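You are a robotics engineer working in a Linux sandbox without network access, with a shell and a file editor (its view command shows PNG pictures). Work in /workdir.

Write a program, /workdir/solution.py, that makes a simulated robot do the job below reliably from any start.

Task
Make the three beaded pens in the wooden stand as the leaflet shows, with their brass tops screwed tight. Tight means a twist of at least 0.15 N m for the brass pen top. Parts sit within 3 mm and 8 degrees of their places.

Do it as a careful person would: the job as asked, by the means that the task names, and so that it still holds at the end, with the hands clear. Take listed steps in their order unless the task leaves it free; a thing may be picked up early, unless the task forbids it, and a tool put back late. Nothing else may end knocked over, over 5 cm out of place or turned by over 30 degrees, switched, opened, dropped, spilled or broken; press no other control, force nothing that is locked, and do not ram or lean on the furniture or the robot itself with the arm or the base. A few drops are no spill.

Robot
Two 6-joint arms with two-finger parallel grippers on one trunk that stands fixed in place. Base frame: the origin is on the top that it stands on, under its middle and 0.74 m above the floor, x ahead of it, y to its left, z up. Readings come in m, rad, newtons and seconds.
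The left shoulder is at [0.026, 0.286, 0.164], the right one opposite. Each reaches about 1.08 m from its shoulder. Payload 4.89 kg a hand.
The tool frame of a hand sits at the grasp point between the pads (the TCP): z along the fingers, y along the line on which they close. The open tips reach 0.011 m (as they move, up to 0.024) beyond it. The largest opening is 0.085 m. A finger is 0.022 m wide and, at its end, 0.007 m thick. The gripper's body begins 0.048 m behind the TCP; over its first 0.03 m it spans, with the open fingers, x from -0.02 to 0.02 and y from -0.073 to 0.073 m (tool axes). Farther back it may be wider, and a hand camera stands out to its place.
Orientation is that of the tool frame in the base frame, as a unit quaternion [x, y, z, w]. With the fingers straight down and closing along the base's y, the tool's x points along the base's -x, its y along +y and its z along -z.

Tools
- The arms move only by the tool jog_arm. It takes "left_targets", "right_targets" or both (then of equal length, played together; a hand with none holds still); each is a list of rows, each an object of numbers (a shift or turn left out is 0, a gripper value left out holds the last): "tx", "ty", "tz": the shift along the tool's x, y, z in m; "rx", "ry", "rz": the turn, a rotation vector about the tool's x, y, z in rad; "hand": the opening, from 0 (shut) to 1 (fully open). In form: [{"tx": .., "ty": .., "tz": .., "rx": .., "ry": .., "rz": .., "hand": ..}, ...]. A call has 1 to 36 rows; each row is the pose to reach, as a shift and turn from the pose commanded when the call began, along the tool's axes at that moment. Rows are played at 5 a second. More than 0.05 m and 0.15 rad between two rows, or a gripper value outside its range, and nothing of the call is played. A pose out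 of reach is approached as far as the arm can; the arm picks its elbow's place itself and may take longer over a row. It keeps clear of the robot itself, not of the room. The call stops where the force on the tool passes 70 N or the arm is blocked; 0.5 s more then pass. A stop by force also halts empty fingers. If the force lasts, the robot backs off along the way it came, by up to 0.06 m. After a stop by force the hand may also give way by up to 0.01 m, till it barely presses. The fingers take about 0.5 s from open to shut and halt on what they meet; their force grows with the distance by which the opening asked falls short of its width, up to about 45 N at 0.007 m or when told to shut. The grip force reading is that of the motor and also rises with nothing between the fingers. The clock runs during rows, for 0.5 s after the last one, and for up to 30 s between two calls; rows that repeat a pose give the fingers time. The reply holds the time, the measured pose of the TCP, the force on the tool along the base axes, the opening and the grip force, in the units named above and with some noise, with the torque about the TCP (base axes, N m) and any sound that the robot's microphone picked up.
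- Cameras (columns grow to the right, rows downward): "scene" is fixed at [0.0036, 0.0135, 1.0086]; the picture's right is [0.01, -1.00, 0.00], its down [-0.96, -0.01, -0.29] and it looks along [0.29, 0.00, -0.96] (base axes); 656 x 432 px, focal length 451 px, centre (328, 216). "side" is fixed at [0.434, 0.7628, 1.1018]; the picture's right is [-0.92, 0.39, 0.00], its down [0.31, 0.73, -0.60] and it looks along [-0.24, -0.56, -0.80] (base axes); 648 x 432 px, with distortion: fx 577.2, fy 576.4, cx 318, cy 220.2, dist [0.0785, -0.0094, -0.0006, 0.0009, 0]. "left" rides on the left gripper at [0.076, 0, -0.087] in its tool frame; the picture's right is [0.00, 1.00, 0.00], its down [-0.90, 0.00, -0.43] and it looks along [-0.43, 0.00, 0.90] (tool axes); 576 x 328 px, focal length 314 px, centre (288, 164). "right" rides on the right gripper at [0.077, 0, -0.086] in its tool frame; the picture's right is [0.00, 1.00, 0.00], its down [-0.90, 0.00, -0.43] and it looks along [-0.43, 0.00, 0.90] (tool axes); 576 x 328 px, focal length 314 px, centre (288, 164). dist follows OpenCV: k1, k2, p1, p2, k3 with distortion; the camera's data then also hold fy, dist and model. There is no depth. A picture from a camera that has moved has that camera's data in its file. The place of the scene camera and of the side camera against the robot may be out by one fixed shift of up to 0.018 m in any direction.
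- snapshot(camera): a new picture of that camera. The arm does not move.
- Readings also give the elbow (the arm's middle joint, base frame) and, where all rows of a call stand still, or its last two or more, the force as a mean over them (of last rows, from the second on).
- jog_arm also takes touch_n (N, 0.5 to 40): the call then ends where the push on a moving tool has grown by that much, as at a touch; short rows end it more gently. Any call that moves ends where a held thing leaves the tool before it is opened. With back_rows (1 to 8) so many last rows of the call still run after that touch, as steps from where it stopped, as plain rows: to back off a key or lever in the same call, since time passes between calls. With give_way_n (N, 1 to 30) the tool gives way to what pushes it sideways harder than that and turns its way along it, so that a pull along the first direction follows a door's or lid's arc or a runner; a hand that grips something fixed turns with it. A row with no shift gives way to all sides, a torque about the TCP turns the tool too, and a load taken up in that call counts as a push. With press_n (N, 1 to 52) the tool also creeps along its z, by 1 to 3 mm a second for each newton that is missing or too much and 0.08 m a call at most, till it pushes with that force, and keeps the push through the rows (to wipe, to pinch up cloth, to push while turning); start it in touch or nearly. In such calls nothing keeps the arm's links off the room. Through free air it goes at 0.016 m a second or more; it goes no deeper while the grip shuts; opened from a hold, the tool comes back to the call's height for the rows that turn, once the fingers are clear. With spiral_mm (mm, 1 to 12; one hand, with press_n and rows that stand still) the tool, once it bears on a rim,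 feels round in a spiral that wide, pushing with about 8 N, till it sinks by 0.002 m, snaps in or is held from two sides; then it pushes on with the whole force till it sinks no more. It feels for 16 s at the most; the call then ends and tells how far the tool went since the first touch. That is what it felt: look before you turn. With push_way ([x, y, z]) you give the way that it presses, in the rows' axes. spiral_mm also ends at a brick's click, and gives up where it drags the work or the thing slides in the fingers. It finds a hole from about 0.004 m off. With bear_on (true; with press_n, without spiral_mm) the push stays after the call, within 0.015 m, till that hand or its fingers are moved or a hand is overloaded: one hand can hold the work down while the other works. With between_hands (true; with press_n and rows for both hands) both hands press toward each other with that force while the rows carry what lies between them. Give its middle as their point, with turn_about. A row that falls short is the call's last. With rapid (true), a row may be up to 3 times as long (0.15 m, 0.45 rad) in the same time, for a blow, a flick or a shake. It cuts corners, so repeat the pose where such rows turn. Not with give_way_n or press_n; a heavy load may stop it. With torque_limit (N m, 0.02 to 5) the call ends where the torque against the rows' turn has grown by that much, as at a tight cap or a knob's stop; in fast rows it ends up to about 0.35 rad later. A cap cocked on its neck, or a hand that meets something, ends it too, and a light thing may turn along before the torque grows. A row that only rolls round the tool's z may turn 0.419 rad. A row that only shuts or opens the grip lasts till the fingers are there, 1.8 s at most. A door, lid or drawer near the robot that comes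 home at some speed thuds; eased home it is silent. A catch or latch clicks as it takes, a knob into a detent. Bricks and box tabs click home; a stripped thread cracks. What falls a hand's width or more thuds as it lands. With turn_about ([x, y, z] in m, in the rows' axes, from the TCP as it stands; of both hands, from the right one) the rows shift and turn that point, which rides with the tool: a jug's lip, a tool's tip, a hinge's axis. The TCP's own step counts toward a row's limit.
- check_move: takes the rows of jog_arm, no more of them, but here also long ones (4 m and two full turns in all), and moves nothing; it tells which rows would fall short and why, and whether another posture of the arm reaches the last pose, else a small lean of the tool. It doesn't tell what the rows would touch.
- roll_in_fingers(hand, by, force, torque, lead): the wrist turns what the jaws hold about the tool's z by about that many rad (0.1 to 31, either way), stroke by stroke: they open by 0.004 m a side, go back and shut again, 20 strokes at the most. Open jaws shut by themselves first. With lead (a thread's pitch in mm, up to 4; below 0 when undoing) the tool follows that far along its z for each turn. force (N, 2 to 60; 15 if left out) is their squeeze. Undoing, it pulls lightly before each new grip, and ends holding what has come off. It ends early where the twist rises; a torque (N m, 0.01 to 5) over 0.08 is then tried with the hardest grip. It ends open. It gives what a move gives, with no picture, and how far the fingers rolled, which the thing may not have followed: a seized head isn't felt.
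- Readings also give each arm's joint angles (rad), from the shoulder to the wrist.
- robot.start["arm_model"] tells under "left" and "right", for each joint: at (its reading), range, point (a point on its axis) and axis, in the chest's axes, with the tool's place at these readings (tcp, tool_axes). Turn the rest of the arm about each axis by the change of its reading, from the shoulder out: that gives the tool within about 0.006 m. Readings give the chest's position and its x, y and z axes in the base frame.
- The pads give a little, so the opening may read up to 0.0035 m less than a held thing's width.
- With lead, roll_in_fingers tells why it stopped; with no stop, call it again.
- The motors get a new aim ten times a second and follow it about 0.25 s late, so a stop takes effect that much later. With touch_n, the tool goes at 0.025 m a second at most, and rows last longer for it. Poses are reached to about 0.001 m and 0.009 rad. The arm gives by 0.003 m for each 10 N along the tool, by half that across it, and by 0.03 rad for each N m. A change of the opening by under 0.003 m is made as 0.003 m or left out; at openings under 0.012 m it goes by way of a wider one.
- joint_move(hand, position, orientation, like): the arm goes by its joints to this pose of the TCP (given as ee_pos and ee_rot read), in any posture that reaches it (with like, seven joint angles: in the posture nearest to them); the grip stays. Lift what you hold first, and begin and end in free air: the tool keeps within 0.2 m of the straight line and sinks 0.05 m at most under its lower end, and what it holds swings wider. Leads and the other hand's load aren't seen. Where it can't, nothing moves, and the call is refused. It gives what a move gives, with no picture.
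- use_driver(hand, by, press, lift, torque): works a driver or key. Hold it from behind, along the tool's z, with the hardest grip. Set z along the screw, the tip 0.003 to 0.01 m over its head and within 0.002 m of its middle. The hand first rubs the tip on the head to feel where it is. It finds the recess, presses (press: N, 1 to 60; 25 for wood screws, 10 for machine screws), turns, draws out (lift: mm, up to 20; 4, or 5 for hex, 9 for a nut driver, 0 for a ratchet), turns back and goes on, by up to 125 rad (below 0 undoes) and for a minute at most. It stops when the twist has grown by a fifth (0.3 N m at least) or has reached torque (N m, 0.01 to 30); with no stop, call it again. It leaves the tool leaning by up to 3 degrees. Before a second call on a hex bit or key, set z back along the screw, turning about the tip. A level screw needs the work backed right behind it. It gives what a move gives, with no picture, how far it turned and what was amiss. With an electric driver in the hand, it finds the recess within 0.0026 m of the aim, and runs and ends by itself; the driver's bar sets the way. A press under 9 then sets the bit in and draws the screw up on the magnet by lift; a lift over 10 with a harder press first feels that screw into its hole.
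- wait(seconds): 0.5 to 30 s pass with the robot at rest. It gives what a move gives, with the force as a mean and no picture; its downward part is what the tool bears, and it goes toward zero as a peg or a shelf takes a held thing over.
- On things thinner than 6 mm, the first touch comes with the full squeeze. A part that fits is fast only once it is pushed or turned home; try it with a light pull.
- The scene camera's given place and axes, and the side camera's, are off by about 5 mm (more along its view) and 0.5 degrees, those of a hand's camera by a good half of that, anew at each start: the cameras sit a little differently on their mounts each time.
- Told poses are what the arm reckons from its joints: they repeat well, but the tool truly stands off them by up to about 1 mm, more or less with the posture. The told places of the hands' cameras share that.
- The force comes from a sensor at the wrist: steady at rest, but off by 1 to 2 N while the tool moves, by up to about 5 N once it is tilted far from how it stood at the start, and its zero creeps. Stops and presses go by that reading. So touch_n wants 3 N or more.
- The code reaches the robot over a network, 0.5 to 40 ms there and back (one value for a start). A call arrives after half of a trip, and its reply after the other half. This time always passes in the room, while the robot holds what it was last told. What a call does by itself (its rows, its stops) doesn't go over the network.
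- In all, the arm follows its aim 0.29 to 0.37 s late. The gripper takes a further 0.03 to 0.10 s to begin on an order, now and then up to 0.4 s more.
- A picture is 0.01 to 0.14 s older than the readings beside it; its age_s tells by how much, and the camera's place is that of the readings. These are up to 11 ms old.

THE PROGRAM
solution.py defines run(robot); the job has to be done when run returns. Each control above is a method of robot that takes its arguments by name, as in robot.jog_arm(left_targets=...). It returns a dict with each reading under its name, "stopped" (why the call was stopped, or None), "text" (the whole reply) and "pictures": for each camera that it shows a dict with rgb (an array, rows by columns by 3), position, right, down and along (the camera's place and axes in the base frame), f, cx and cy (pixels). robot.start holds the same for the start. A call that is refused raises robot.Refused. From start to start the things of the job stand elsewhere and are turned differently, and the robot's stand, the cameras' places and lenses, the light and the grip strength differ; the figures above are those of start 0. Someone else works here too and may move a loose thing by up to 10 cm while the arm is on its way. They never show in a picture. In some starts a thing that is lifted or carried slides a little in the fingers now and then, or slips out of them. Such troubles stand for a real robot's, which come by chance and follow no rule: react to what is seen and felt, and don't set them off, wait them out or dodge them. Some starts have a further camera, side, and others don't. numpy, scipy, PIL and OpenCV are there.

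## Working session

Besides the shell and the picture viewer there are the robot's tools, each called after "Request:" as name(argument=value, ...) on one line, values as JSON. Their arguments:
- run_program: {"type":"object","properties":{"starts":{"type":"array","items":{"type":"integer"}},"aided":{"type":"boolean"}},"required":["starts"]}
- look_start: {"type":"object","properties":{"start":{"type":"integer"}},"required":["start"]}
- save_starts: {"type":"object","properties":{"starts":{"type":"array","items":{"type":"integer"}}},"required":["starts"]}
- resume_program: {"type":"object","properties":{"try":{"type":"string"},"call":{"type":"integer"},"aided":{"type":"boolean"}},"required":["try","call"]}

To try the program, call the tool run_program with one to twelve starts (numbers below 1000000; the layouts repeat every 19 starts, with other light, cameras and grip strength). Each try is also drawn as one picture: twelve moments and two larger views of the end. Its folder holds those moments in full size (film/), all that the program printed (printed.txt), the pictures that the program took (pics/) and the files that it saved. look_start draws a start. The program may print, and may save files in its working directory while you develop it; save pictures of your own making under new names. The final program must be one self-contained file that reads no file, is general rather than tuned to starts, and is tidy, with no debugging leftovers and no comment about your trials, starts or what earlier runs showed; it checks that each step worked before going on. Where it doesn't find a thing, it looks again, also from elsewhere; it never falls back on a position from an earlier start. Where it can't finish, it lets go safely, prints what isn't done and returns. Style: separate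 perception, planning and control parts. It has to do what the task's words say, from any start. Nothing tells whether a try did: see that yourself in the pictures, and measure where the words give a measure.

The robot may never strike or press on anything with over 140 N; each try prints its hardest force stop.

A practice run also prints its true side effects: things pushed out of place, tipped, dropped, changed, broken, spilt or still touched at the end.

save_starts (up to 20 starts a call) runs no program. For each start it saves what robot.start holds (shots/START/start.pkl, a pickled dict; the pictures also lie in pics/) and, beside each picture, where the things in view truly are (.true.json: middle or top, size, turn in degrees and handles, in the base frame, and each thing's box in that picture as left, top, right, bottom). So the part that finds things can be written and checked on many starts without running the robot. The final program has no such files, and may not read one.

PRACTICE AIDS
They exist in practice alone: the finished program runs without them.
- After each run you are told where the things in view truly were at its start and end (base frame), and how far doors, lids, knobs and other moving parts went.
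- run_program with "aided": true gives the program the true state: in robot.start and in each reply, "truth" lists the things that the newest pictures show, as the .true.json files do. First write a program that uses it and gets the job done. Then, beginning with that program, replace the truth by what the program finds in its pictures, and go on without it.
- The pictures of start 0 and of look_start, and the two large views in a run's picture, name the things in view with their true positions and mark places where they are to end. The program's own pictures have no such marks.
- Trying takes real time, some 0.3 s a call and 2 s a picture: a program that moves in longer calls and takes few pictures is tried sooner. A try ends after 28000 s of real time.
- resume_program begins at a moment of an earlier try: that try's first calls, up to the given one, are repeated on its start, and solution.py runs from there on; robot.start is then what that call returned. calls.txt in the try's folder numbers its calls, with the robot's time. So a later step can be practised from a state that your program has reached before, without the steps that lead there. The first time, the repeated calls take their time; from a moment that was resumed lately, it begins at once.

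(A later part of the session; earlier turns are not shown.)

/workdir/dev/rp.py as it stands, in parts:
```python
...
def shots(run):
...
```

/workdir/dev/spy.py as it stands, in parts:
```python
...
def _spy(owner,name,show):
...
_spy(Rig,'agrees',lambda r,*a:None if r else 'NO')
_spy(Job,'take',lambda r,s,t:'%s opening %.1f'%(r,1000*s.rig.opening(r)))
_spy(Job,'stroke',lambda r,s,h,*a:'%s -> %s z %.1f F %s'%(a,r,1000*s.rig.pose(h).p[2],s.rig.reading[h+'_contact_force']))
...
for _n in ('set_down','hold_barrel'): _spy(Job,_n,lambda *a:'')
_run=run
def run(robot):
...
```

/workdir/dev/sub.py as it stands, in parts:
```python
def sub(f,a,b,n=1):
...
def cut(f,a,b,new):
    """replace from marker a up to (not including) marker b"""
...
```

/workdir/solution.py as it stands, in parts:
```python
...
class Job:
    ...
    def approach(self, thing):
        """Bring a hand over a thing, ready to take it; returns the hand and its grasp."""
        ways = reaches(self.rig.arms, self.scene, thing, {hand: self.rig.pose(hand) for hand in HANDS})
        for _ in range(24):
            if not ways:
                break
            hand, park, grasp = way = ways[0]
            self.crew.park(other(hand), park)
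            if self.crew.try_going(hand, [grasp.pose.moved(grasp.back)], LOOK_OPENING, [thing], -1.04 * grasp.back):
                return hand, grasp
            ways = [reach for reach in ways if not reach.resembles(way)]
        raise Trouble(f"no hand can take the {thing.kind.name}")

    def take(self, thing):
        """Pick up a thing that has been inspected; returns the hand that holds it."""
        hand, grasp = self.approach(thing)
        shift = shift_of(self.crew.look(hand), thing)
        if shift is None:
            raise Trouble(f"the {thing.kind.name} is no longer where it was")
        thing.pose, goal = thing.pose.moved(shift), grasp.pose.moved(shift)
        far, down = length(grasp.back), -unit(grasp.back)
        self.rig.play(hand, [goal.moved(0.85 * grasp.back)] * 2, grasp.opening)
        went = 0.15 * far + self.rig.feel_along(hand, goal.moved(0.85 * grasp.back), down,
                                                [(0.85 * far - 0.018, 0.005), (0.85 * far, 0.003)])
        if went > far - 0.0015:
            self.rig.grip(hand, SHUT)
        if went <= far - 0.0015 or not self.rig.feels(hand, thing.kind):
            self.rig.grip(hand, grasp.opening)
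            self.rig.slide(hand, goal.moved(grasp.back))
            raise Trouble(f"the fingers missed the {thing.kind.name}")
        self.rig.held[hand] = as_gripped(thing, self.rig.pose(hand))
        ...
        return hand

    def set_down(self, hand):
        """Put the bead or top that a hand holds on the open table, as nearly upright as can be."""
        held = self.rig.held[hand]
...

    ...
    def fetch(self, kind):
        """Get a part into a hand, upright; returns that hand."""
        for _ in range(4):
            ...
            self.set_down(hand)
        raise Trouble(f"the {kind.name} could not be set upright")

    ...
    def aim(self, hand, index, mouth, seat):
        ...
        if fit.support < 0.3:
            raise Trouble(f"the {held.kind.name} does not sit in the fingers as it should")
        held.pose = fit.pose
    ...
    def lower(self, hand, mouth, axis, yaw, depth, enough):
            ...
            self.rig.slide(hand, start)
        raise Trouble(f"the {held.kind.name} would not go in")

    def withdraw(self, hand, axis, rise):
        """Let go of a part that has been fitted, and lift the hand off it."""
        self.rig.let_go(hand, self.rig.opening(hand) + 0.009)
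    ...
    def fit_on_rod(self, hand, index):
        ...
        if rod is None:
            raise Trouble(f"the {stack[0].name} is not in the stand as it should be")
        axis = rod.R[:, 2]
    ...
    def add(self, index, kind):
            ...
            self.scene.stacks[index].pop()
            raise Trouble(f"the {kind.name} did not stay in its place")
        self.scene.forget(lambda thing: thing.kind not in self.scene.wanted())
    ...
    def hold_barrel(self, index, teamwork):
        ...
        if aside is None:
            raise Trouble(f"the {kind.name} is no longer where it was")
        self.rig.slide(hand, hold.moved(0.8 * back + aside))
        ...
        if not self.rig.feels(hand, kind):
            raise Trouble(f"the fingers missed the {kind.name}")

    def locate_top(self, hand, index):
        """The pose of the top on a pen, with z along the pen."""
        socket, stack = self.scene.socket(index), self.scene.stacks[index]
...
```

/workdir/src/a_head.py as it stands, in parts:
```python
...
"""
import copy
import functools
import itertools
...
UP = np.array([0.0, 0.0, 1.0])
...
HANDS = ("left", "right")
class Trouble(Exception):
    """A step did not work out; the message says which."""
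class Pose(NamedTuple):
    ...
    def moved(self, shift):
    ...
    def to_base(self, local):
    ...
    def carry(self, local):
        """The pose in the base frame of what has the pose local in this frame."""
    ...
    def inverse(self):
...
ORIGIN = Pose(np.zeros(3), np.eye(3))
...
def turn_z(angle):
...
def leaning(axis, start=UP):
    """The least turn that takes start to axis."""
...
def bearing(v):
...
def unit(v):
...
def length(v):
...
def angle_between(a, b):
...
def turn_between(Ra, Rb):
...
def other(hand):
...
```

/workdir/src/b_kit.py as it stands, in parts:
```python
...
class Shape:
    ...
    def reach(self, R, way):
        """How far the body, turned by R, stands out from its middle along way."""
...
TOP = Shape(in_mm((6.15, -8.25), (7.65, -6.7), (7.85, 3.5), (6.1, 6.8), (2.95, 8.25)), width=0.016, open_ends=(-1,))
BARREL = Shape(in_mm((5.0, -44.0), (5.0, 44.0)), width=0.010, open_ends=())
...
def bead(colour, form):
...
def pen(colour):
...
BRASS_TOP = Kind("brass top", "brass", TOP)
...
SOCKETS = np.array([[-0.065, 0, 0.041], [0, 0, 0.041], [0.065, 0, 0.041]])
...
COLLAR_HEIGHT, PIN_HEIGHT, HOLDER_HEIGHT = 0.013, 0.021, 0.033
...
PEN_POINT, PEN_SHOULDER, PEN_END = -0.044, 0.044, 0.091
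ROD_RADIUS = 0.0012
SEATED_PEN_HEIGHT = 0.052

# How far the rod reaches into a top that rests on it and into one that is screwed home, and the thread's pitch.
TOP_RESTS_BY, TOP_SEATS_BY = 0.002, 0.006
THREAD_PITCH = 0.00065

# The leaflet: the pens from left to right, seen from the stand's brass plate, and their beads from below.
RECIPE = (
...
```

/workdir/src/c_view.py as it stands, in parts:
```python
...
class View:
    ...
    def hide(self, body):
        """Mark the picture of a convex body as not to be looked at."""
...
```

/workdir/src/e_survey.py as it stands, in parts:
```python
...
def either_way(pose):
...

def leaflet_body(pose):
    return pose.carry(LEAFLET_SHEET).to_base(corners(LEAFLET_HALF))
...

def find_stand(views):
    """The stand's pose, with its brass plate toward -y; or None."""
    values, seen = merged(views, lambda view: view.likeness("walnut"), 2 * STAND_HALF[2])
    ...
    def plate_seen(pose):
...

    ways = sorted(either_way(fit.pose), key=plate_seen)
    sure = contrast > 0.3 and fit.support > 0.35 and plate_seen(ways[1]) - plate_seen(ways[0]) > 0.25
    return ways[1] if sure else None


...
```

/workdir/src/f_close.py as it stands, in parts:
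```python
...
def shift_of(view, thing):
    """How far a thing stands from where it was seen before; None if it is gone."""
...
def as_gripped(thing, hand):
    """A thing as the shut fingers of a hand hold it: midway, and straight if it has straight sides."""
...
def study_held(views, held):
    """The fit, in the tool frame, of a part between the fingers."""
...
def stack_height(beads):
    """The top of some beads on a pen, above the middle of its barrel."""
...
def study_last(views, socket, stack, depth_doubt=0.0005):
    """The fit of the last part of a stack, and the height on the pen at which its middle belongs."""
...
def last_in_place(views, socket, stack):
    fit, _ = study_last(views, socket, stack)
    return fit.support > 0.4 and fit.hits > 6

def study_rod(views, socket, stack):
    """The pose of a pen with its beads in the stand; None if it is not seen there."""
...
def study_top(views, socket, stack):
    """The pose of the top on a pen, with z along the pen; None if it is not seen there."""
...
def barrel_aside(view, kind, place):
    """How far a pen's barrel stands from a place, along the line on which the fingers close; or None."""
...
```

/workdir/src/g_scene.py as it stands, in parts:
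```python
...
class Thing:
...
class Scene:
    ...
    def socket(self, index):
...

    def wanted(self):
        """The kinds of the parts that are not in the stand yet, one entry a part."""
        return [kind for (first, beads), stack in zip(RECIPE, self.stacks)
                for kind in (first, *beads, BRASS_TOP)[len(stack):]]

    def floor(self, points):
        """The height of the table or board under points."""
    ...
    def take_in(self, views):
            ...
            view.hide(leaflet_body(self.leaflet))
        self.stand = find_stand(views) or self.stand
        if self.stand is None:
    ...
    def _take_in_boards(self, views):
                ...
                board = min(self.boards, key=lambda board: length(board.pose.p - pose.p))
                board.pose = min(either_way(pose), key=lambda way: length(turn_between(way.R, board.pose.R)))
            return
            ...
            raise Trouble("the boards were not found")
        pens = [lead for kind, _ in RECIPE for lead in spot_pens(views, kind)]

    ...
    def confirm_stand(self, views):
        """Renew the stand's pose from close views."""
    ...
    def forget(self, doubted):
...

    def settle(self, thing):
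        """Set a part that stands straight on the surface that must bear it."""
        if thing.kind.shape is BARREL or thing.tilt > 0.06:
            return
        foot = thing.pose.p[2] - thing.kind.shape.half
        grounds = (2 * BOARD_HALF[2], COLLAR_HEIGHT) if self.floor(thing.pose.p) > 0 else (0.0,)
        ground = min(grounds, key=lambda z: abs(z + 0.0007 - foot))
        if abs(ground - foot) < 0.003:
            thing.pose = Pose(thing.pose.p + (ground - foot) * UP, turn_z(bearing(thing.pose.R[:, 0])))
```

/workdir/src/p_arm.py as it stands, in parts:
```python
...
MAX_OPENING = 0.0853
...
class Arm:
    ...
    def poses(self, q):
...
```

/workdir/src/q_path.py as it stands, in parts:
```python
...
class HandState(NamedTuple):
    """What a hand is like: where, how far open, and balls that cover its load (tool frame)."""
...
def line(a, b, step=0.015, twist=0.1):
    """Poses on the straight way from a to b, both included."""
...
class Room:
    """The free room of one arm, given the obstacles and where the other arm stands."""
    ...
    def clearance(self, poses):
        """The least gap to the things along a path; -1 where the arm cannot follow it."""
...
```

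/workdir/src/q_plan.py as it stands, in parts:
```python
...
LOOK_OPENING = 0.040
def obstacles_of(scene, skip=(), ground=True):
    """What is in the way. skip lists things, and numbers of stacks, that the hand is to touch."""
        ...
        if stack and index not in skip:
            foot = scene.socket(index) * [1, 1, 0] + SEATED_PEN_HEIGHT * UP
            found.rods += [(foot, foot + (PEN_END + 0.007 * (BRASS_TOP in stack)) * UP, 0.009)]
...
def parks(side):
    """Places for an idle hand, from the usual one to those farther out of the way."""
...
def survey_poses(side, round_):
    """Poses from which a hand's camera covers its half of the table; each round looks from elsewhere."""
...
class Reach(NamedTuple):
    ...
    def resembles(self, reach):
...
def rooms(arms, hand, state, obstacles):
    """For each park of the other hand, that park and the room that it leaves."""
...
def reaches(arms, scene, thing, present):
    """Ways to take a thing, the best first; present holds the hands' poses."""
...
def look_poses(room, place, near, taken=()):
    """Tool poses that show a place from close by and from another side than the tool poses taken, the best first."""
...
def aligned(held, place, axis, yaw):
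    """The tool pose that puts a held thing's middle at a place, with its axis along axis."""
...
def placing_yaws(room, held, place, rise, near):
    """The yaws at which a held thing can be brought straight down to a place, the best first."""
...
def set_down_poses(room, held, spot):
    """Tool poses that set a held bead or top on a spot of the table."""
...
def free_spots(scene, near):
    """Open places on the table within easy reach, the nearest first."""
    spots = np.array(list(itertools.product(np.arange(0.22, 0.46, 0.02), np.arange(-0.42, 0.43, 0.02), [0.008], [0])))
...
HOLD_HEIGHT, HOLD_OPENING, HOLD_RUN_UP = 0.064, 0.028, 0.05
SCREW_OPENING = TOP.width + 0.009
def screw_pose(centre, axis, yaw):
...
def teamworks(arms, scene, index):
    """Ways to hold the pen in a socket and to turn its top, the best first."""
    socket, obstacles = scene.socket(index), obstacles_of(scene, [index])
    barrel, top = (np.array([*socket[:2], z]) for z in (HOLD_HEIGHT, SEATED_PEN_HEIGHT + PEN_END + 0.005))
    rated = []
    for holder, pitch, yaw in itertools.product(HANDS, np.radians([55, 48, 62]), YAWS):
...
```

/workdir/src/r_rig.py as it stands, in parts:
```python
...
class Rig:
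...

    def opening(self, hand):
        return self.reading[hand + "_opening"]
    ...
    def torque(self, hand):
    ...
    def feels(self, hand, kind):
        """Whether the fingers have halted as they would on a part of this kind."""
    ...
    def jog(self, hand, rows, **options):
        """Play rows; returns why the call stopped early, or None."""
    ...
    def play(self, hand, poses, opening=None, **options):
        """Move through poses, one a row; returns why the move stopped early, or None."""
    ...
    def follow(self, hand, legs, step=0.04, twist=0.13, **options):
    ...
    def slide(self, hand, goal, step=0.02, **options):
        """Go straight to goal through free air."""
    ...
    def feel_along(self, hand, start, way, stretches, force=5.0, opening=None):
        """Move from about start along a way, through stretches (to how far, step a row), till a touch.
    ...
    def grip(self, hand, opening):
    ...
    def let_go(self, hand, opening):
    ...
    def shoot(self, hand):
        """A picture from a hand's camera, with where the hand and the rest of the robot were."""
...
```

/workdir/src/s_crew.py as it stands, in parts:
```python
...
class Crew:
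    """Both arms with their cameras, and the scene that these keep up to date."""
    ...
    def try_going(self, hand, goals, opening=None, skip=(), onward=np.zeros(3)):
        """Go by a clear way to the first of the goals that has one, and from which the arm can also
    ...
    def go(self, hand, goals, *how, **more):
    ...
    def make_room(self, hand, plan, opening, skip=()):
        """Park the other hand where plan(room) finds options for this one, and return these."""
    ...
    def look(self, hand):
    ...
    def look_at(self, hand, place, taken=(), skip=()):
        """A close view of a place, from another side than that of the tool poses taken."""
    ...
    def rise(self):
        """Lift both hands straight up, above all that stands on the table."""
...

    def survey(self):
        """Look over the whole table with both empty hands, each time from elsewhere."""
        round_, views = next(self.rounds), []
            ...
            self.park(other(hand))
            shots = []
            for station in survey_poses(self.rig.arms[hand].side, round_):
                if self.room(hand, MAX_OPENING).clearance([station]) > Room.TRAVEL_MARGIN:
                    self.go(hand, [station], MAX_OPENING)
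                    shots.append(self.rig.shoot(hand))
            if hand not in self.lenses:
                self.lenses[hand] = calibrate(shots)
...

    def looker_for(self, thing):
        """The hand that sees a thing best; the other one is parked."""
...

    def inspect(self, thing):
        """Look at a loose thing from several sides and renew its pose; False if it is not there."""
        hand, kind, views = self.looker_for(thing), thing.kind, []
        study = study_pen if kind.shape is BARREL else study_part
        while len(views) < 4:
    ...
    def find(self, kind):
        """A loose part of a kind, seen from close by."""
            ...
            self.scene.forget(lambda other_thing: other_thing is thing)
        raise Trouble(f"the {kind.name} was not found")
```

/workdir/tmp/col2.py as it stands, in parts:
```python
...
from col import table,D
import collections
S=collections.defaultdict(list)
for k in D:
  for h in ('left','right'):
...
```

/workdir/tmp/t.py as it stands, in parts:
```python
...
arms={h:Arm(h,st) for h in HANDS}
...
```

```bash
cd /workdir
python3 - <<'E'
import sys; sys.path.insert(0,'dev')
from sub import *
cut('g_scene.py','    def settle(',None,'''    def settle(self, thing):
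        """Set a bead or top on the surface that must bear it, which is surer than its seen height."""
        shape, (p, R) = thing.kind.shape, thing.pose
        if shape is BARREL:
            return
        if thing.tilt < 0.06:
            R = turn_z(bearing(R[:, 0]))
        pegs = np.vstack([board.pose.to_base(board.pegs) for board in self.boards])
        grounds = [float(self.floor(p))]
        if np.linalg.norm((pegs - p)[:, :2], axis=1).min() < 0.008:
            grounds = [COLLAR_HEIGHT]
        if thing.tilt >= 0.06:
            grounds += [0.0, float(self.floor(p))]
        sink = min((p[2] - shape.reach(R, -UP) - ground for ground in grounds), key=lambda gap: abs(gap - 0.0007))
        thing.pose = Pose(p - sink * UP * (abs(sink) < 0.004), R)


''')
sub('g_scene.py','self.stand = find_stand(views) or self.stand','self.stand = find_stand(views, self.stand) or self.stand')
sub('e_survey.py','''def find_stand(views):
    """The stand's pose, with its brass plate toward -y; or None."""''','''def find_stand(views, before):
    """The stand's pose, with its brass plate toward -y; or None. before is its last known pose, if any."""''')
sub('e_survey.py','''    ways = sorted(either_way(fit.pose), key=plate_seen)
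    sure = contrast > 0.3 and fit.support > 0.35 and plate_seen(ways[1]) - plate_seen(ways[0]) > 0.25
    return ways[1] if sure else None
''','''    if contrast < 0.3 or fit.support < 0.35:
        return None
    if before is not None:
        return nearer_way(fit.pose, before)
    ways = sorted(either_way(fit.pose), key=plate_seen)
    return ways[1] if plate_seen(ways[1]) - plate_seen(ways[0]) > 0.25 else None
''')
sub('e_survey.py','''def leaflet_body(''','''def nearer_way(pose, before):
    return min(either_way(pose), key=lambda way: length(turn_between(way.R, before.R)))


def leaflet_body(''')
sub('g_scene.py','min(either_way(pose), key=lambda way: length(turn_between(way.R, board.pose.R)))','nearer_way(pose, board.pose)')
sub('g_scene.py','''        return [kind for (first, beads), stack in zip(RECIPE, self.stacks)
                for kind in (first, *beads, BRASS_TOP)[len(stack):]]
''','''        return [kind for parts, stack in zip(RECIPE, self.stacks) for kind in parts[len(stack):]]
''')
sub('g_scene.py','''    def wanted(self):''','''    def above(self, index, height):
        """The place at a height over the table, straight above a socket."""
        return self.socket(index) * [1, 1, 0] + height * UP

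    def wanted(self):''')
sub('g_scene.py','for kind, _ in RECIPE for lead','for kind, *_ in RECIPE for lead')
cut('b_kit.py','# The leaflet: the pens',None,'''# The leaflet: the pens from left to right, seen from the stand's brass plate, and their parts from below.
RECIPE = (
    (pen("gold"), bead("red", "round"), bead("white", "disc"), bead("green", "faceted"), BRASS_TOP),
    (pen("pink"), bead("teal", "faceted"), bead("blue", "round"), bead("orange", "disc"), BRASS_TOP),
    (pen("navy"), bead("yellow", "disc"), bead("purple", "faceted"), bead("pink", "round"), BRASS_TOP))


''')
sub('b_kit.py','SEATED_PEN_HEIGHT = 0.052\n','SEATED_PEN_HEIGHT = 0.052\nROD_END_HEIGHT = SEATED_PEN_HEIGHT + PEN_END\n')
sub('q_plan.py','foot = scene.socket(index) * [1, 1, 0] + SEATED_PEN_HEIGHT * UP','foot = scene.above(index, SEATED_PEN_HEIGHT)')
sub('q_plan.py','''    socket, obstacles = scene.socket(index), obstacles_of(scene, [index])
    barrel, top = (np.array([*socket[:2], z]) for z in (HOLD_HEIGHT, SEATED_PEN_HEIGHT + PEN_END + 0.005))
''','''    obstacles = obstacles_of(scene, [index])
    barrel, top = scene.above(index, HOLD_HEIGHT), scene.above(index, ROD_END_HEIGHT + 0.005)
''')
sub('q_plan.py','''    """Open places on the table within easy reach, the nearest first."""''','''    """Open places on the table within easy reach, those nearest to a place first."""''')
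# crew
sub('s_crew.py','''        """Look over the whole table with both empty hands, each time from elsewhere."""''','''        """Look over the whole table with both hands, each time from elsewhere."""''')
sub('s_crew.py','''            shots = []
            for station in survey_poses(self.rig.arms[hand].side, round_):
                if self.room(hand, MAX_OPENING).clearance([station]) > Room.TRAVEL_MARGIN:
                    self.go(hand, [station], MAX_OPENING)
                    shots.append(self.rig.shoot(hand))
''','''            opening, shots = None if self.rig.held[hand] else MAX_OPENING, []
            for station in survey_poses(self.rig.arms[hand].side, round_):
                if (self.room(hand, opening).clearance([station]) > Room.TRAVEL_MARGIN
                        and self.try_going(hand, [station], opening)):
                    shots.append(self.rig.shoot(hand))
''')
sub('s_crew.py','''    def survey(self):''','''    def back_off(self, hand):
        """Draw a hand back from whatever it is at; it keeps hold of a loose part."""
        pose, held = self.rig.pose(hand), self.rig.held[hand]
        if pose.p[2] > 0.22:
            return
        if not held and self.rig.opening(hand) < SCREW_OPENING - 0.003:
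            self.rig.grip(hand, SCREW_OPENING)
        way = -pose.R[:, 2] if angle_between(pose.R[:, 2], -UP) > 0.8 else UP
        self.rig.follow(hand, [line(pose, pose.moved(0.06 * way))], 0.012)

    def survey(self):''')
cut('s_crew.py','    def looker_for','    def inspect','''    def looker_for(self, place, hands=HANDS):
        """The hand that sees a place best; the other one is parked."""
        def cost(hand):
            _, room = rooms(self.rig.arms, hand, HandState(ORIGIN, LOOK_OPENING), obstacles_of(self.scene))[0]
            return (-min(len(poses_in(room, hand)), 48) / 48 - self.rig.arms[hand].side * place[1]
                    + 0.3 * length(self.rig.pose(hand).p - place) + bool(self.rig.held[hand]))

        def poses_in(room, hand):
            return look_poses(room, place, self.rig.pose(hand))

        best = min(hands, key=cost)
        self.make_room(best, lambda room: poses_in(room, best)[8:], LOOK_OPENING)
        return best

''')
sub('s_crew.py','''        hand, kind, views = self.looker_for(thing), thing.kind, []
''','''        ways = reaches(self.rig.arms, self.scene, thing, self.rig.poses())
        hand, kind, views = self.looker_for(thing.pose.p, [ways[0].hand] if ways else HANDS), thing.kind, []
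''')
sub('s_crew.py','''        raise Trouble(f"the {kind.name} was not found")
''','''        raise Trouble(f"the {kind.name} was not found")

    def stack_views(self, index, hand=None):
        """Ever longer lists of close views of what stands in a socket, from two sides to four."""
        place, views = self.scene.above(index, ROD_END_HEIGHT), []
        hand = hand or self.looker_for(place)
        while len(views) < 4:
            views.append(self.look_at(hand, place, [view.hand for view in views]))
            if len(views) > 1:
                self.scene.confirm_stand(views)
                yield views

    def recount(self, index):
        """See how far the pen in a socket has really got."""
        stack, parts = self.scene.stacks[index], RECIPE[index]
        stack[:] = stack or parts[:1]
        for views in self.stack_views(index):
            counts = range(min(len(stack) + 1, len(parts)), 0, -1)
            count = next((n for n in counts if last_in_place(views, self.scene.socket(index), parts[:n])), 0)
            if count >= len(stack):
                break
        stack[:] = parts[:count]
''')
sub('r_rig.py','''    def opening(self, hand):''','''    def poses(self):
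        return {hand: self.pose(hand) for hand in HANDS}

    def opening(self, hand):''')
sub('f_close.py','''    fit, _ = study_last(views, socket, stack)
    return fit.support > 0.4''','''    fit, _ = study_last(views, socket, stack, 0.003 if stack[-1].shape is TOP else 0.0005)
    return fit.support > 0.4''')
E
cat > src/t_job.py <<'E'
# =============================================================================
# Control: the steps of the job
# =============================================================================

SHUT = 0.0


class Fitter:
    """Fetches pens, beads and tops, and puts them in their places."""

    def __init__(self, crew):
        self.crew, self.rig, self.scene = crew, crew.rig, crew.scene

    def approach(self, thing):
        """Bring a hand over a thing, ready to take it; returns the hand and its grasp."""
        ways = reaches(self.rig.arms, self.scene, thing, self.rig.poses())
        for _ in range(24):
            if not ways:
                break
            hand, park, grasp = way = ways[0]
            self.crew.park(other(hand), park)
            if self.crew.try_going(hand, [grasp.pose.moved(grasp.back)], LOOK_OPENING, [thing], -1.04 * grasp.back):
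                return hand, grasp
            ways = [reach for reach in ways if not reach.resembles(way)]
        raise Trouble(f"no hand can take the {thing.kind.name}")

    def take(self, thing):
        """Pick up a thing that has been inspected; returns the hand that holds it."""
        hand, grasp = self.approach(thing)
        shift = shift_of(self.crew.look(hand), thing)
        if shift is None:
            raise Trouble(f"the {thing.kind.name} is no longer where it was")
        thing.pose = thing.pose.moved(shift)
        start, far = grasp.pose.moved(shift + 0.85 * grasp.back), 0.85 * length(grasp.back)
        self.rig.play(hand, [start, start], grasp.opening)
        if self.rig.feel_along(hand, start, -unit(grasp.back), [(far - 0.018, 0.005), (far, 0.003)]) < far - 0.002:
            raise Trouble(f"the fingers met something on their way to the {thing.kind.name}")
        self.rig.grip(hand, SHUT)
        if not self.rig.feels(hand, thing.kind):
            raise Trouble(f"the fingers missed the {thing.kind.name}")
        self.rig.held[hand] = as_gripped(thing, self.rig.pose(hand))
        self.scene.forget(lambda loose: loose is thing)
        self.rig.slide(hand, grasp.pose.moved(shift + grasp.back), 0.012)
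        return hand

    def set_down(self, hand):
        """Put the bead or top that a hand holds on the open table, as nearly upright as can be."""
        held = self.rig.held[hand]
        opening = held.kind.shape.width + 0.012

        def plan(room):
            spots = free_spots(self.scene, self.rig.pose(hand).p * [1, 0.7, 0])
            return next(filter(None, (set_down_poses(room, held, spot) for spot in spots[:120:4])), None)

        goals = [pose.moved(0.03 * UP) for pose in self.crew.make_room(hand, plan, opening)]
        above = self.crew.go(hand, goals, onward=-0.032 * UP)
        self.rig.feel_along(hand, above, -UP, [(0.024, 0.005), (0.032, 0.001)], 4.0)
        place = self.rig.pose(hand).to_base(held.pose.p) * [1, 1, 0] + held.kind.shape.half * UP
        self.rig.let_go(hand, opening)
        self.rig.slide(hand, above.moved(0.015 * UP), 0.01)
        self.scene.loose.insert(0, Thing(held.kind, Pose(place, np.eye(3))))

    def fetch(self, kind):
        """Get a part into a hand, upright; returns that hand."""
        for _ in range(4):
            thing = self.crew.find(kind)
            hand = self.take(thing)
            if thing.upright:
                return hand
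            self.set_down(hand)
        raise Trouble(f"the {kind.name} could not be set upright")

    def aim(self, hand, index, mouth, seat):
        """Bring a held part over a socket or rod, looking at both from two sides.

        mouth and seat are the heights of the part's middle where it begins to go in and where it
        ends. Returns the two views and the yaw at which the hand can go down.
        """
        held, hover = self.rig.held[hand], mouth + 0.022

        def plan(room):
            return placing_yaws(room, held, self.scene.above(index, seat), hover - seat, self.rig.pose(hand))

        yaws = self.crew.make_room(hand, plan, held.kind.shape.width + 0.008, [index])
        goals = [aligned(held, self.scene.above(index, hover), UP, yaw) for yaw in yaws]
        views = [self.crew.look_at(hand, self.scene.above(index, mouth - held.kind.shape.half), goals[:1])]
        goal = self.crew.go(hand, goals, onward=(seat - hover - 0.003) * UP)
        views.append(self.crew.look(hand))
        fit = study_held(views, held)
        if fit.support < 0.3:
            raise Trouble(f"the {held.kind.name} does not sit in the fingers as it should")
        held.pose = fit.pose
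        for view in views:
            view.hide(view.hand.carry(held.pose).to_base(1.05 * held.kind.shape.points))
        self.scene.confirm_stand(views)
        return views, yaws[[pose is goal for pose in goals].index(True)]

    def lower(self, hand, mouth, axis, yaw, depth, enough):
        """Lower a held part along axis from where its middle is at mouth, by depth at most; returns by how much.

        Where it meets something before it has gone in by enough, it is lifted and tried a little aside.
        """
        held, run_up = self.rig.held[hand], 0.004
        stretches = [(run_up + min(0.004, depth), 0.0012), (run_up + depth - 0.004, 0.005),
                     (run_up + depth + 0.0015, 0.0012)]
        for aside in ((0, 0), (1, 0), (-1, 0), (0, 1), (0, -1), (2, 0), (-2, 0)):
            self.rig.slide(hand, aligned(held, mouth + 0.011 * axis, axis, yaw))
            R = self.rig.pose(hand).R
            start = Pose(mouth + run_up * axis + R @ (np.array([*aside, 0]) * 0.0012 - held.pose.p), R)
            self.rig.slide(hand, start)
            went = self.rig.feel_along(hand, start, -axis, stretches, 4.0) - run_up
            if went > enough:
                return went
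            self.rig.slide(hand, start)
        raise Trouble(f"the {held.kind.name} would not go in")

    def withdraw(self, hand, index, axis, rise):
        """Let go of a part that has been fitted, and lift the hand off it."""
        self.scene.stacks[index].append(self.rig.held[hand].kind)
        self.rig.let_go(hand, self.rig.opening(hand) + 0.009)
        self.rig.slide(hand, self.rig.pose(hand).moved(rise * axis), 0.015)

    def fit_pen(self, hand, index):
        mouth = SOCKETS[index, 2] - PEN_POINT
        _, yaw = self.aim(hand, index, mouth, SEATED_PEN_HEIGHT)
        depth = mouth - SEATED_PEN_HEIGHT
        self.lower(hand, self.scene.above(index, mouth), UP, yaw, depth, depth - 0.012)
        self.withdraw(hand, index, UP, 0.085)

    def fit_on_rod(self, hand, index):
        shape, stack = self.rig.held[hand].kind.shape, self.scene.stacks[index]
        depth = TOP_RESTS_BY if shape is TOP else PEN_END - stack_height(stack[1:])
        views, yaw = self.aim(hand, index, ROD_END_HEIGHT + shape.half, ROD_END_HEIGHT + shape.half - depth)
        rod = study_rod(views, self.scene.socket(index), stack)
        if rod is None:
            raise Trouble(f"the {stack[0].name} is not in the stand as it should be")
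        axis = rod.R[:, 2]
        went = self.lower(hand, rod.to_base((PEN_END + shape.half) * UP), axis, yaw, depth, min(depth / 2, 0.008))
        self.withdraw(hand, index, axis, went + 0.04)

    def add(self, index):
        """Put the next part of a pen in its place, and see that it is there."""
        stack = self.scene.stacks[index]
        kind, count = RECIPE[index][len(stack)], len(stack)
        hand = next((hand for hand in HANDS if self.rig.held[hand]), None)
        if hand and self.rig.held[hand].kind != kind:
            self.set_down(hand)
            hand = None
        hand = hand or self.fetch(kind)
        (self.fit_pen if kind.shape is BARREL else self.fit_on_rod)(hand, index)
        if not last_in_place([self.crew.look(hand)], self.scene.socket(index), stack):
            self.crew.recount(index)
        if len(stack) <= count:
            raise Trouble(f"the {kind.name} did not stay in its place")
        self.scene.forget(lambda thing: thing.kind not in self.scene.wanted())


class Tightener:
    """Screws the tops home with one hand while the other keeps the pen from spinning."""
    SNUG_TWIST, LEAST_TWIST, TIGHT_TWIST = 0.08, 0.17, 0.21

    def __init__(self, crew):
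        self.crew, self.rig, self.scene = crew, crew.rig, crew.scene

    def hold_barrel(self, index):
        """Grip a pen below its beads; returns the teamwork chosen."""
        kind = RECIPE[index][0]
        for teamwork in teamworks(self.rig.arms, self.scene, index)[:8]:
            hand, hold = teamwork.holder, teamwork.hold
            back = -HOLD_RUN_UP * hold.R[:, 2]
            self.crew.park(other(hand))
            if self.crew.try_going(hand, [hold.moved(back)], HOLD_OPENING, onward=-back):
                break
        else:
            raise Trouble(f"the hands cannot both reach the {kind.name}")
        aside = barrel_aside(self.crew.look(hand), kind, self.scene.above(index, HOLD_HEIGHT))
        if aside is None:
            raise Trouble(f"the {kind.name} is no longer where it was")
        start, far = hold.moved(0.8 * back + aside), 0.8 * HOLD_RUN_UP
        self.rig.slide(hand, start)
        if self.rig.feel_along(hand, start, hold.R[:, 2], [(far, 0.004)], 8.0) < far - 0.003:
            raise Trouble(f"the fingers met something on their way to the {kind.name}")
        self.rig.grip(hand, SHUT)
        if not self.rig.feels(hand, kind):
            raise Trouble(f"the fingers missed the {kind.name}")
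        return teamwork

    def locate_top(self, index, hand):
        """The pose of the top on a pen, with z along the pen."""
        for views in self.crew.stack_views(index, hand):
            if top := study_top(views[-3:], self.scene.socket(index), RECIPE[index]):
                return top
        raise Trouble(f"the top of the {RECIPE[index][0].name} was not seen")

    def straddle(self, hand, top, yaws):
        """Bring the open fingers down on both sides of a top, at the first of the yaws that can be reached."""
        axis = top.R[:, 2]
        goals = [screw_pose(top.p + 0.04 * axis, axis, yaw) for yaw in yaws]
        start = self.crew.go(hand, goals, SCREW_OPENING, onward=-0.045 * axis).moved(-0.01 * axis)
        self.rig.slide(hand, start)
        if self.rig.feel_along(hand, start, -axis, [(0.03, 0.004)]) < 0.028:
            raise Trouble("the fingers met something on their way to a brass top")
        return start.moved(-0.03 * axis)

    def grip_top(self, hand):
        self.rig.grip(hand, SHUT)
        if not self.rig.feels(hand, BRASS_TOP):
            raise Trouble("the fingers missed a brass top")

    def spin(self, hand, angle):
        """Turn a gripped top quickly, following its thread down; whether it turned lightly all the way."""
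        sink = 0.0002 + THREAD_PITCH * angle / (2 * np.pi)
        rows = [{"tz": sink, "rz": float(mark)} for mark in np.linspace(0, angle, int(angle / 0.36) + 2)]
        return not self.rig.jog(hand, rows, torque_limit=self.SNUG_TWIST)

    def wring(self, hand, angle, idle):
        """Turn a gripped top in small steps till it is tight; returns the twist that it bore at rest.

        idle is the wrist's torque with the fingers open.
        """
        twists = [0.0]
        for _ in range(int(angle / 0.06)):
            self.rig.jog(hand, [{"rz": 0.06}] * 3)
            twists.append(float((idle - self.rig.torque(hand)) @ self.rig.pose(hand).R[:, 2]))
            if twists[-1] > self.TIGHT_TWIST and twists[-2] > self.LEAST_TWIST:
                break
        return max(map(np.mean, zip(twists, twists[1:])))

    def screw(self, hand, start, span):
        """Turn the top between the fingers, in strokes of span from the tool pose start, till it is tight."""
        turned, snug = 0.0, False
        while turned < 2.5 * np.pi * (TOP_SEATS_BY - TOP_RESTS_BY) / THREAD_PITCH:
            idle, roll = self.rig.torque(hand), self.rig.roll(hand)
            self.grip_top(hand)
            twist = self.wring(hand, min(span, 0.8), idle) if snug else 0.0
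            snug = twist > self.SNUG_TWIST if snug else not self.spin(hand, span)
            angle = abs(self.rig.roll(hand) - roll)
            self.rig.grip(hand, SCREW_OPENING)
            if twist > self.LEAST_TWIST:
                return
            turned += angle
            start = start.moved(THREAD_PITCH * angle / (2 * np.pi) * start.R[:, 2] * (not twist))
            self.rig.jog(hand, [{"rz": float(mark)} for mark in np.linspace(0, -angle, int(angle / 0.4) + 2)[1:]])
            self.rig.play(hand, [start] * 3)
        raise Trouble("a brass top does not get tight")

    def tighten(self, index):
        holder, _, (high, low) = self.hold_barrel(index)
        turner = other(holder)
        top = self.locate_top(index, turner)
        start = self.straddle(turner, top, np.arange(high, low + 0.9, -0.26))
        span = (bearing(-start.R[:, 0]) - low) % (2 * np.pi)
        self.screw(turner, start, min(span, high - low))
        self.crew.back_off(turner)
        self.crew.go(turner, parks(self.rig.arms[turner].side))
        self.crew.back_off(holder)

    def straighten(self, index):
        """See that a finished pen stands straight in its socket, with its top screwed down."""
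        for _ in range(4):
            hand = self.crew.looker_for(self.scene.above(index, ROD_END_HEIGHT))
            top = self.locate_top(index, hand)
            lean = top.p - self.scene.above(index, top.p[2])
            if length(lean) < 0.002:
                return
            held = Thing(BRASS_TOP, screw_pose(top.p, UP, 0.0).inverse().carry(Pose(top.p, np.eye(3))))
            room = self.crew.room(hand, SCREW_OPENING, [index])
            start = self.straddle(hand, top, placing_yaws(room, held, top.p, 0.04, self.rig.pose(hand)))
            self.grip_top(hand)
            self.rig.slide(hand, Pose(start.p - lean, leaning(UP, top.R[:, 2]) @ start.R), 0.002)
            self.crew.back_off(hand)
        raise Trouble(f"the {RECIPE[index][0].name} does not stay upright")


class Job:
    """The steps of the leaflet in their order, each tried again after a fresh look where it fails."""
    TRIES = 6

    def __init__(self, robot):
        self.crew = Crew(robot)
        self.fitter, self.tightener = Fitter(self.crew), Tightener(self.crew)
        self.tight, self.straight = set(), set()

    def steps_left(self):
        """What is still to do, as (words, socket, action, the set that records it)."""
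        pens = list(enumerate(parts[0].name for parts in RECIPE))
        return ([(f"place the {RECIPE[index][layer].name} of socket {index + 1}", index, self.fitter.add, set())
                 for layer in range(len(RECIPE[0])) for index, _ in pens
                 if len(self.crew.scene.stacks[index]) <= layer]
                + [(f"tighten the top of the {name}", index, self.tightener.tighten, self.tight)
                   for index, name in pens if index not in self.tight]
                + [(f"check that the {name} stands straight", index, self.tightener.straighten, self.straight)
                   for index, name in pens if index not in self.straight])

    def regroup(self, index, failures):
        """Back off, and look at the table and at the pen in work anew."""
        rig, scene = self.crew.rig, self.crew.scene
        for hand in sorted(HANDS, key=lambda hand: -rig.pose(hand).p[2]):
            self.crew.back_off(hand)
        for hand in HANDS:
            if rig.held[hand] and rig.held[hand].kind.shape is not BARREL and failures % 2 == 0:
                self.fitter.set_down(hand)
        wanted = scene.wanted()
        self.crew.survey()
        if scene.stacks[index] or failures > 1:
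            self.crew.recount(index)
        if len(scene.wanted()) > len(wanted):
            self.crew.survey()

    def work(self):
        failures = collections.Counter()
        self.crew.rise()
        while steps := self.steps_left():
            words, index, action, done = steps[0]
            try:
                if self.crew.scene.stand is None or not self.crew.scene.boards:
                    self.crew.survey()
                elif failures[words] and self.shaken:
                    self.regroup(index, failures[words])
                    self.shaken = False
                    continue
                action(index)
                done.add(index)
            except Trouble:
                failures[words] += 1
                self.shaken = True
                if failures[words] >= self.TRIES:
                    raise

    def finish(self):
        """Put down what is still held, and take the hands away."""
        for hand in sorted(HANDS, key=lambda hand: -self.crew.rig.pose(hand).p[2]):
            self.crew.back_off(hand)
        for hand in HANDS:
            if self.crew.rig.held[hand]:
                self.fitter.set_down(hand)
        for hand in HANDS:
            self.crew.park(hand)


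def run(robot):
    job = Job(robot)
    for part in (job.work, job.finish):
        try:
            part()
        except Trouble as trouble:
            print(f"Gave up: {trouble}.")
    for words, *_ in job.steps_left():
        print(f"Not done: {words}.")
E
python3 - <<'E'
import sys; sys.path.insert(0,'/workdir/dev')
from sub import *
sub('a_head.py','import copy\n','import collections\nimport copy\n')
S='/workdir/dev/spy.py'
cut(S,"_spy(Job,'take'","_run=run",'''_spy(Fitter,'take',lambda r,s,t:'%s opening %.1f'%(r,1000*s.rig.opening(r)))
_spy(Tightener,'spin',lambda r,s,h,a:None if r else 'stopped (span %.1f) z %.1f'%(a,1000*s.rig.pose(h).p[2]))
_spy(Tightener,'wring',lambda r,s,h,*a:'%.3f'%r)
_spy(Fitter,'add',lambda r,s,i:'DONE %s cpu %.0f'%(s.scene.stacks[i][-1].name,_tm.process_time()))
_spy(Tightener,'tighten',lambda r,s,i:'DONE %d'%i)
_spy(Tightener,'straighten',lambda r,s,i:'DONE %d'%i)
_spy(Tightener,'hold_barrel',lambda r,s,i:'%s span %.1f'%(r.holder,r.yaws[0]-r.yaws[1]))
_spy(Crew,'recount',lambda r,s,i:'%d -> %d'%(i,len(s.scene.stacks[i])))
_spy(Fitter,'set_down',lambda *a:'')
_spy(Job,'regroup',lambda *a:'')
_spy(Crew,'survey',lambda *a:None)
_spy(Rig,'jog',lambda r,s,h,rows,**k:'STOP '+s.reading['text'].split('\\n')[-1][:200]+' | '+str(r)[:150] if (r and not k) or 'out of reach' in s.reading['text'] or 'heard' in s.reading['text'] else None)
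''')
E
dev/build.sh
```

```text
(no output)
```

Request:
run_program(starts=[2,4,13,16], aided=true)

```text
start 2: the program ran to its end; ended at 789 s after 503 calls; force stops 0; side effects: none; picture: runs/023_start2/film.png
truly, at the start (base frame, m): wooden pen stand middle [0.252, -0.051, 0.02], turned -70.0 degrees; red round bead middle [0.25, 0.254, 0.021], turned -89.0 degrees; white disc bead middle [0.306, 0.195, 0.018], turned -89.0 degrees; green faceted bead middle [0.141, 0.009, 0.007], turned -54.0 degrees; gold beadable pen middle [0.29, -0.35, 0.075], turned -90.0 degrees; teal faceted bead middle [0.267, 0.085, 0.007], turned -111.0 degrees; blue round bead middle [0.305, 0.121, 0.008], turned 41.0 degrees; orange disc bead middle [0.305, 0.255, 0.018], turned -89.0 degrees; pink beadable pen middle [0.29, -0.23, 0.075], turned -90.0 degrees; yellow disc bead middle [0.195, 0.253, 0.018], turned -89.0 degrees; purple faceted bead middle [0.362, 0.313, 0.007], turned -128.0 degrees; pink round bead middle [0.251, 0.194, 0.021], turned -89.0 degrees; blue beadable pen middle [0.29, -0.29, 0.075], turned -90.0 degrees; brass pen top middle [0.358, -0.176, 0.008], turned 124.0 degrees; brass pen top middle [0.238, -0.266, 0.016], turned 107.0 degrees; brass pen top middle [0.221, -0.33, 0.016], turned -129.0 degrees
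truly, at the end (base frame, m): wooden pen stand middle [0.252, -0.051, 0.02], turned -70.0 degrees; red round bead middle [0.23, 0.011, 0.104], turned -106.0 degrees; white disc bead middle [0.306, 0.195, 0.018], turned -89.0 degrees; green faceted bead middle [0.141, 0.009, 0.007], turned -54.0 degrees; gold beadable pen middle [0.23, 0.011, 0.075], turned -16.0 degrees; teal faceted bead middle [0.253, -0.051, 0.103], turned -90.0 degrees; blue round bead middle [0.305, 0.121, 0.008], turned 41.0 degrees; orange disc bead middle [0.305, 0.255, 0.018], turned -89.0 degrees; pink beadable pen middle [0.252, -0.05, 0.075], turned -60.0 degrees; yellow disc bead middle [0.195, 0.253, 0.018], turned -89.0 degrees; purple faceted bead middle [0.362, 0.313, 0.007], turned -128.0 degrees; pink round bead middle [0.251, 0.194, 0.021], turned -89.0 degrees; blue beadable pen middle [0.274, -0.111, 0.075], turned -105.0 degrees; brass pen top middle [0.358, -0.176, 0.008], turned 124.0 degrees; brass pen top middle [0.238, -0.266, 0.016], turned 107.0 degrees; brass pen top middle [0.221, -0.33, 0.016], turned -129.0 degrees
Gave up: the yellow disc bead was not found.
Not done: place the yellow disc bead of socket 3.
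Not done: place the white disc bead of socket 1.
Not done: place the blue round bead of socket 2.
Not done: place the purple faceted bead of socket 3.
Not done: place the green faceted bead of socket 1.
Not done: place the orange disc bead of socket 2.
Not done: place the pink round bead of socket 3.
Not done: place the brass top of socket 1.
Not done: place the brass top of socket 2.
Not done: place the brass top of socket 3.
Not done: tighten the top of the gold pen.
Not done: tighten the top of the pink pen.
Not done: tighten the top of the navy pen.
Not done: check that the gold pen stands straight.
Not done: check that the pink pen stands straight.
Not done: check that the navy pen stands straight.

start 4: the program ran to its end; ended at 299 s after 182 calls; force stops 0; side effects: pn bead20 is still touched; picture: runs/023_start4/film.png
truly, at the start (base frame, m): wooden pen stand middle [0.191, 0.016, 0.02], turned 43.0 degrees; red round bead middle [0.25, 0.28, 0.021], turned -90.0 degrees; white disc bead middle [0.305, 0.22, 0.018], turned -90.0 degrees; green faceted bead middle [0.369, 0.271, 0.007], turned -159.0 degrees; gold beadable pen middle [0.29, -0.3, 0.075], turned -90.0 degrees; teal faceted bead middle [0.297, 0.42, 0.007], turned 146.0 degrees; blue round bead middle [0.151, 0.314, 0.009], turned 107.0 degrees; orange disc bead middle [0.305, 0.28, 0.018], turned -90.0 degrees; pink beadable pen middle [0.29, -0.18, 0.075], turned -90.0 degrees; yellow disc bead middle [0.195, 0.28, 0.018], turned -90.0 degrees; purple faceted bead middle [0.367, 0.193, 0.007], turned -111.0 degrees; pink round bead middle [0.25, 0.22, 0.021], turned -90.0 degrees; blue beadable pen middle [0.29, -0.24, 0.075], turned -90.0 degrees; brass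 pen top middle [0.186, -0.383, 0.008], turned -92.0 degrees; brass pen top middle [0.259, -0.231, 0.016], turned -69.0 degrees; brass pen top middle [0.205, -0.3, 0.021], turned 90.0 degrees
truly, at the end (base frame, m): wooden pen stand middle [0.191, 0.016, 0.02], turned 43.0 degrees; red round bead middle [0.143, -0.028, 0.104], turned -46.0 degrees; white disc bead middle [0.305, 0.22, 0.018], turned -90.0 degrees; green faceted bead middle [0.369, 0.271, 0.007], turned -159.0 degrees; gold beadable pen middle [0.143, -0.028, 0.075], turned -15.0 degrees; teal faceted bead middle [0.191, 0.016, 0.103], turned 135.0 degrees; blue round bead middle [0.151, 0.314, 0.009], turned 107.0 degrees; orange disc bead middle [0.305, 0.28, 0.018], turned -90.0 degrees; pink beadable pen middle [0.191, 0.016, 0.075], turned -89.0 degrees; yellow disc bead middle [0.194, 0.28, 0.237], turned -90.0 degrees; purple faceted bead middle [0.367, 0.193, 0.007], turned -111.0 degrees; pink round bead middle [0.25, 0.22, 0.021], turned -90.0 degrees; blue beadable pen middle [0.239, 0.06, 0.075], turned 15.0 degrees; brass pen top middle [0.186, -0.383, 0.008], turned -92.0 degrees; brass pen top middle [0.259, -0.231, 0.016], turned -69.0 degrees; brass pen top middle [0.205, -0.3, 0.021], turned 90.0 degrees
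Gave up: the right arm has no clear way.
Gave up: the right arm has no clear way.
Not done: place the yellow disc bead of socket 3.
Not done: place the white disc bead of socket 1.
Not done: place the blue round bead of socket 2.
Not done: place the purple faceted bead of socket 3.
Not done: place the green faceted bead of socket 1.
Not done: place the orange disc bead of socket 2.
Not done: place the pink round bead of socket 3.
Not done: place the brass top of socket 1.
Not done: place the brass top of socket 2.
Not done: place the brass top of socket 3.
Not done: tighten the top of the gold pen.
Not done: tighten the top of the pink pen.
Not done: tighten the top of the navy pen.
Not done: check that the gold pen stands straight.
Not done: check that the pink pen stands straight.
Not done: check that the navy pen stands straight.

start 13: the program ran to its end; ended at 1525 s after 846 calls; force stops 0; side effects: none; picture: runs/023_start13/film.png
truly, at the start (base frame, m): wooden pen stand middle [0.374, -0.006, 0.02], turned -102.0 degrees; red round bead middle [0.35, 0.28, 0.021], turned -90.0 degrees; white disc bead middle [0.405, 0.22, 0.018], turned -90.0 degrees; green faceted bead middle [0.197, 0.205, 0.007], turned -112.0 degrees; gold beadable pen middle [0.39, -0.3, 0.075], turned -90.0 degrees; teal faceted bead middle [0.279, 0.087, 0.007], turned -89.0 degrees; blue round bead middle [0.246, 0.33, 0.008], turned 163.0 degrees; orange disc bead middle [0.405, 0.28, 0.018], turned -90.0 degrees; pink beadable pen middle [0.39, -0.18, 0.075], turned -90.0 degrees; yellow disc bead middle [0.295, 0.28, 0.018], turned -90.0 degrees; purple faceted bead middle [0.464, 0.215, 0.007], turned 29.0 degrees; pink round bead middle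 [0.333, 0.337, 0.016], turned 162.0 degrees; blue beadable pen middle [0.39, -0.24, 0.075], turned -90.0 degrees; brass pen top middle [0.357, 0.146, 0.008], turned 151.0 degrees; brass pen top middle [0.349, -0.245, 0.016], turned 98.0 degrees; brass pen top middle [0.298, -0.205, 0.016], turned 39.0 degrees
truly, at the end (base frame, m): wooden pen stand middle [0.373, -0.006, 0.02], turned -101.0 degrees; red round bead middle [0.386, 0.057, 0.104], turned -168.0 degrees; white disc bead middle [0.386, 0.057, 0.117], turned -105.0 degrees; green faceted bead middle [0.386, 0.057, 0.129], turned -178.0 degrees; gold beadable pen middle [0.386, 0.057, 0.075], turned -90.0 degrees; teal faceted bead middle [0.373, -0.006, 0.103], turned -106.0 degrees; blue round bead middle [0.373, -0.006, 0.118], turned 62.0 degrees; orange disc bead middle [0.373, -0.006, 0.131], turned 161.0 degrees; pink beadable pen middle [0.373, -0.006, 0.075], turned -121.0 degrees; yellow disc bead middle [0.36, -0.07, 0.101], turned -114.0 degrees; purple faceted bead middle [0.36, -0.07, 0.113], turned -9.0 degrees; pink round bead middle [0.36, -0.07, 0.128], turned 42.0 degrees; blue beadable pen middle [0.36, -0.07, 0.075], turned -113.0 degrees; brass pen top middle [0.373, -0.006, 0.145], turned 101.0 degrees; brass pen top middle [0.386, 0.057, 0.145], turned 108.0 degrees; brass pen top middle [0.36, -0.07, 0.145], turned 113.0 degrees

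start 16: the program ran to its end; ended at 206 s after 123 calls; force stops 0; side effects: pn bead00 is still touched; picture: runs/023_start16/film.png
truly, at the start (base frame, m): wooden pen stand middle [0.195, -0.032, 0.02], turned -19.0 degrees; red round bead middle [0.2, 0.28, 0.021], turned -90.0 degrees; white disc bead middle [0.255, 0.22, 0.018], turned -90.0 degrees; green faceted bead middle [0.095, 0.27, 0.007], turned -4.0 degrees; gold beadable pen middle [0.24, -0.3, 0.075], turned -90.0 degrees; teal faceted bead middle [0.113, 0.087, 0.007], turned 168.0 degrees; blue round bead middle [0.074, 0.17, 0.008], turned 45.0 degrees; orange disc bead middle [0.255, 0.28, 0.018], turned -90.0 degrees; pink beadable pen middle [0.24, -0.18, 0.075], turned -90.0 degrees; yellow disc bead middle [0.145, 0.28, 0.018], turned -90.0 degrees; purple faceted bead middle [0.339, 0.306, 0.007], turned -143.0 degrees; pink round bead middle [0.215, 0.225, 0.016], turned 51.0 degrees; blue beadable pen middle [0.24, -0.24, 0.075], turned -90.0 degrees; brass pen top middle [0.055, -0.232, 0.008], turned 50.0 degrees; brass pen top middle [0.229, -0.27, 0.016], turned 122.0 degrees; brass pen top middle [0.163, -0.189, 0.017], turned 110.0 degrees
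truly, at the end (base frame, m): wooden pen stand middle [0.195, -0.032, 0.02], turned -19.0 degrees; red round bead middle [0.201, 0.281, 0.242], turned -90.0 degrees; white disc bead middle [0.255, 0.22, 0.018], turned -90.0 degrees; green faceted bead middle [0.095, 0.27, 0.007], turned -4.0 degrees; gold beadable pen middle [0.133, -0.011, 0.075], turned 150.0 degrees; teal faceted bead middle [0.113, 0.087, 0.007], turned 168.0 degrees; blue round bead middle [0.074, 0.17, 0.008], turned 45.0 degrees; orange disc bead middle [0.255, 0.28, 0.018], turned -90.0 degrees; pink beadable pen middle [0.195, -0.032, 0.075], turned -60.0 degrees; yellow disc bead middle [0.145, 0.28, 0.018], turned -90.0 degrees; purple faceted bead middle [0.339, 0.306, 0.007], turned -143.0 degrees; pink round bead middle [0.215, 0.225, 0.016], turned 51.0 degrees; blue beadable pen middle [0.256, -0.053, 0.075], turned -60.0 degrees; brass pen top middle [0.055, -0.232, 0.008], turned 50.0 degrees; brass pen top middle [0.229, -0.27, 0.016], turned 122.0 degrees; brass pen top middle [0.163, -0.189, 0.017], turned 110.0 degrees
Gave up: the right arm has no clear way.
Gave up: the right arm has no clear way.
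Not done: place the red round bead of socket 1.
Not done: place the teal faceted bead of socket 2.
Not done: place the yellow disc bead of socket 3.
Not done: place the white disc bead of socket 1.
Not done: place the blue round bead of socket 2.
Not done: place the purple faceted bead of socket 3.
Not done: place the green faceted bead of socket 1.
Not done: place the orange disc bead of socket 2.
Not done: place the pink round bead of socket 3.
Not done: place the brass top of socket 1.
Not done: place the brass top of socket 2.
Not done: place the brass top of socket 3.
Not done: tighten the top of the gold pen.
Not done: tighten the top of the pink pen.
Not done: tighten the top of the navy pen.
Not done: check that the gold pen stands straight.
Not done: check that the pink pen stands straight.
Not done: check that the navy pen stands straight.
```

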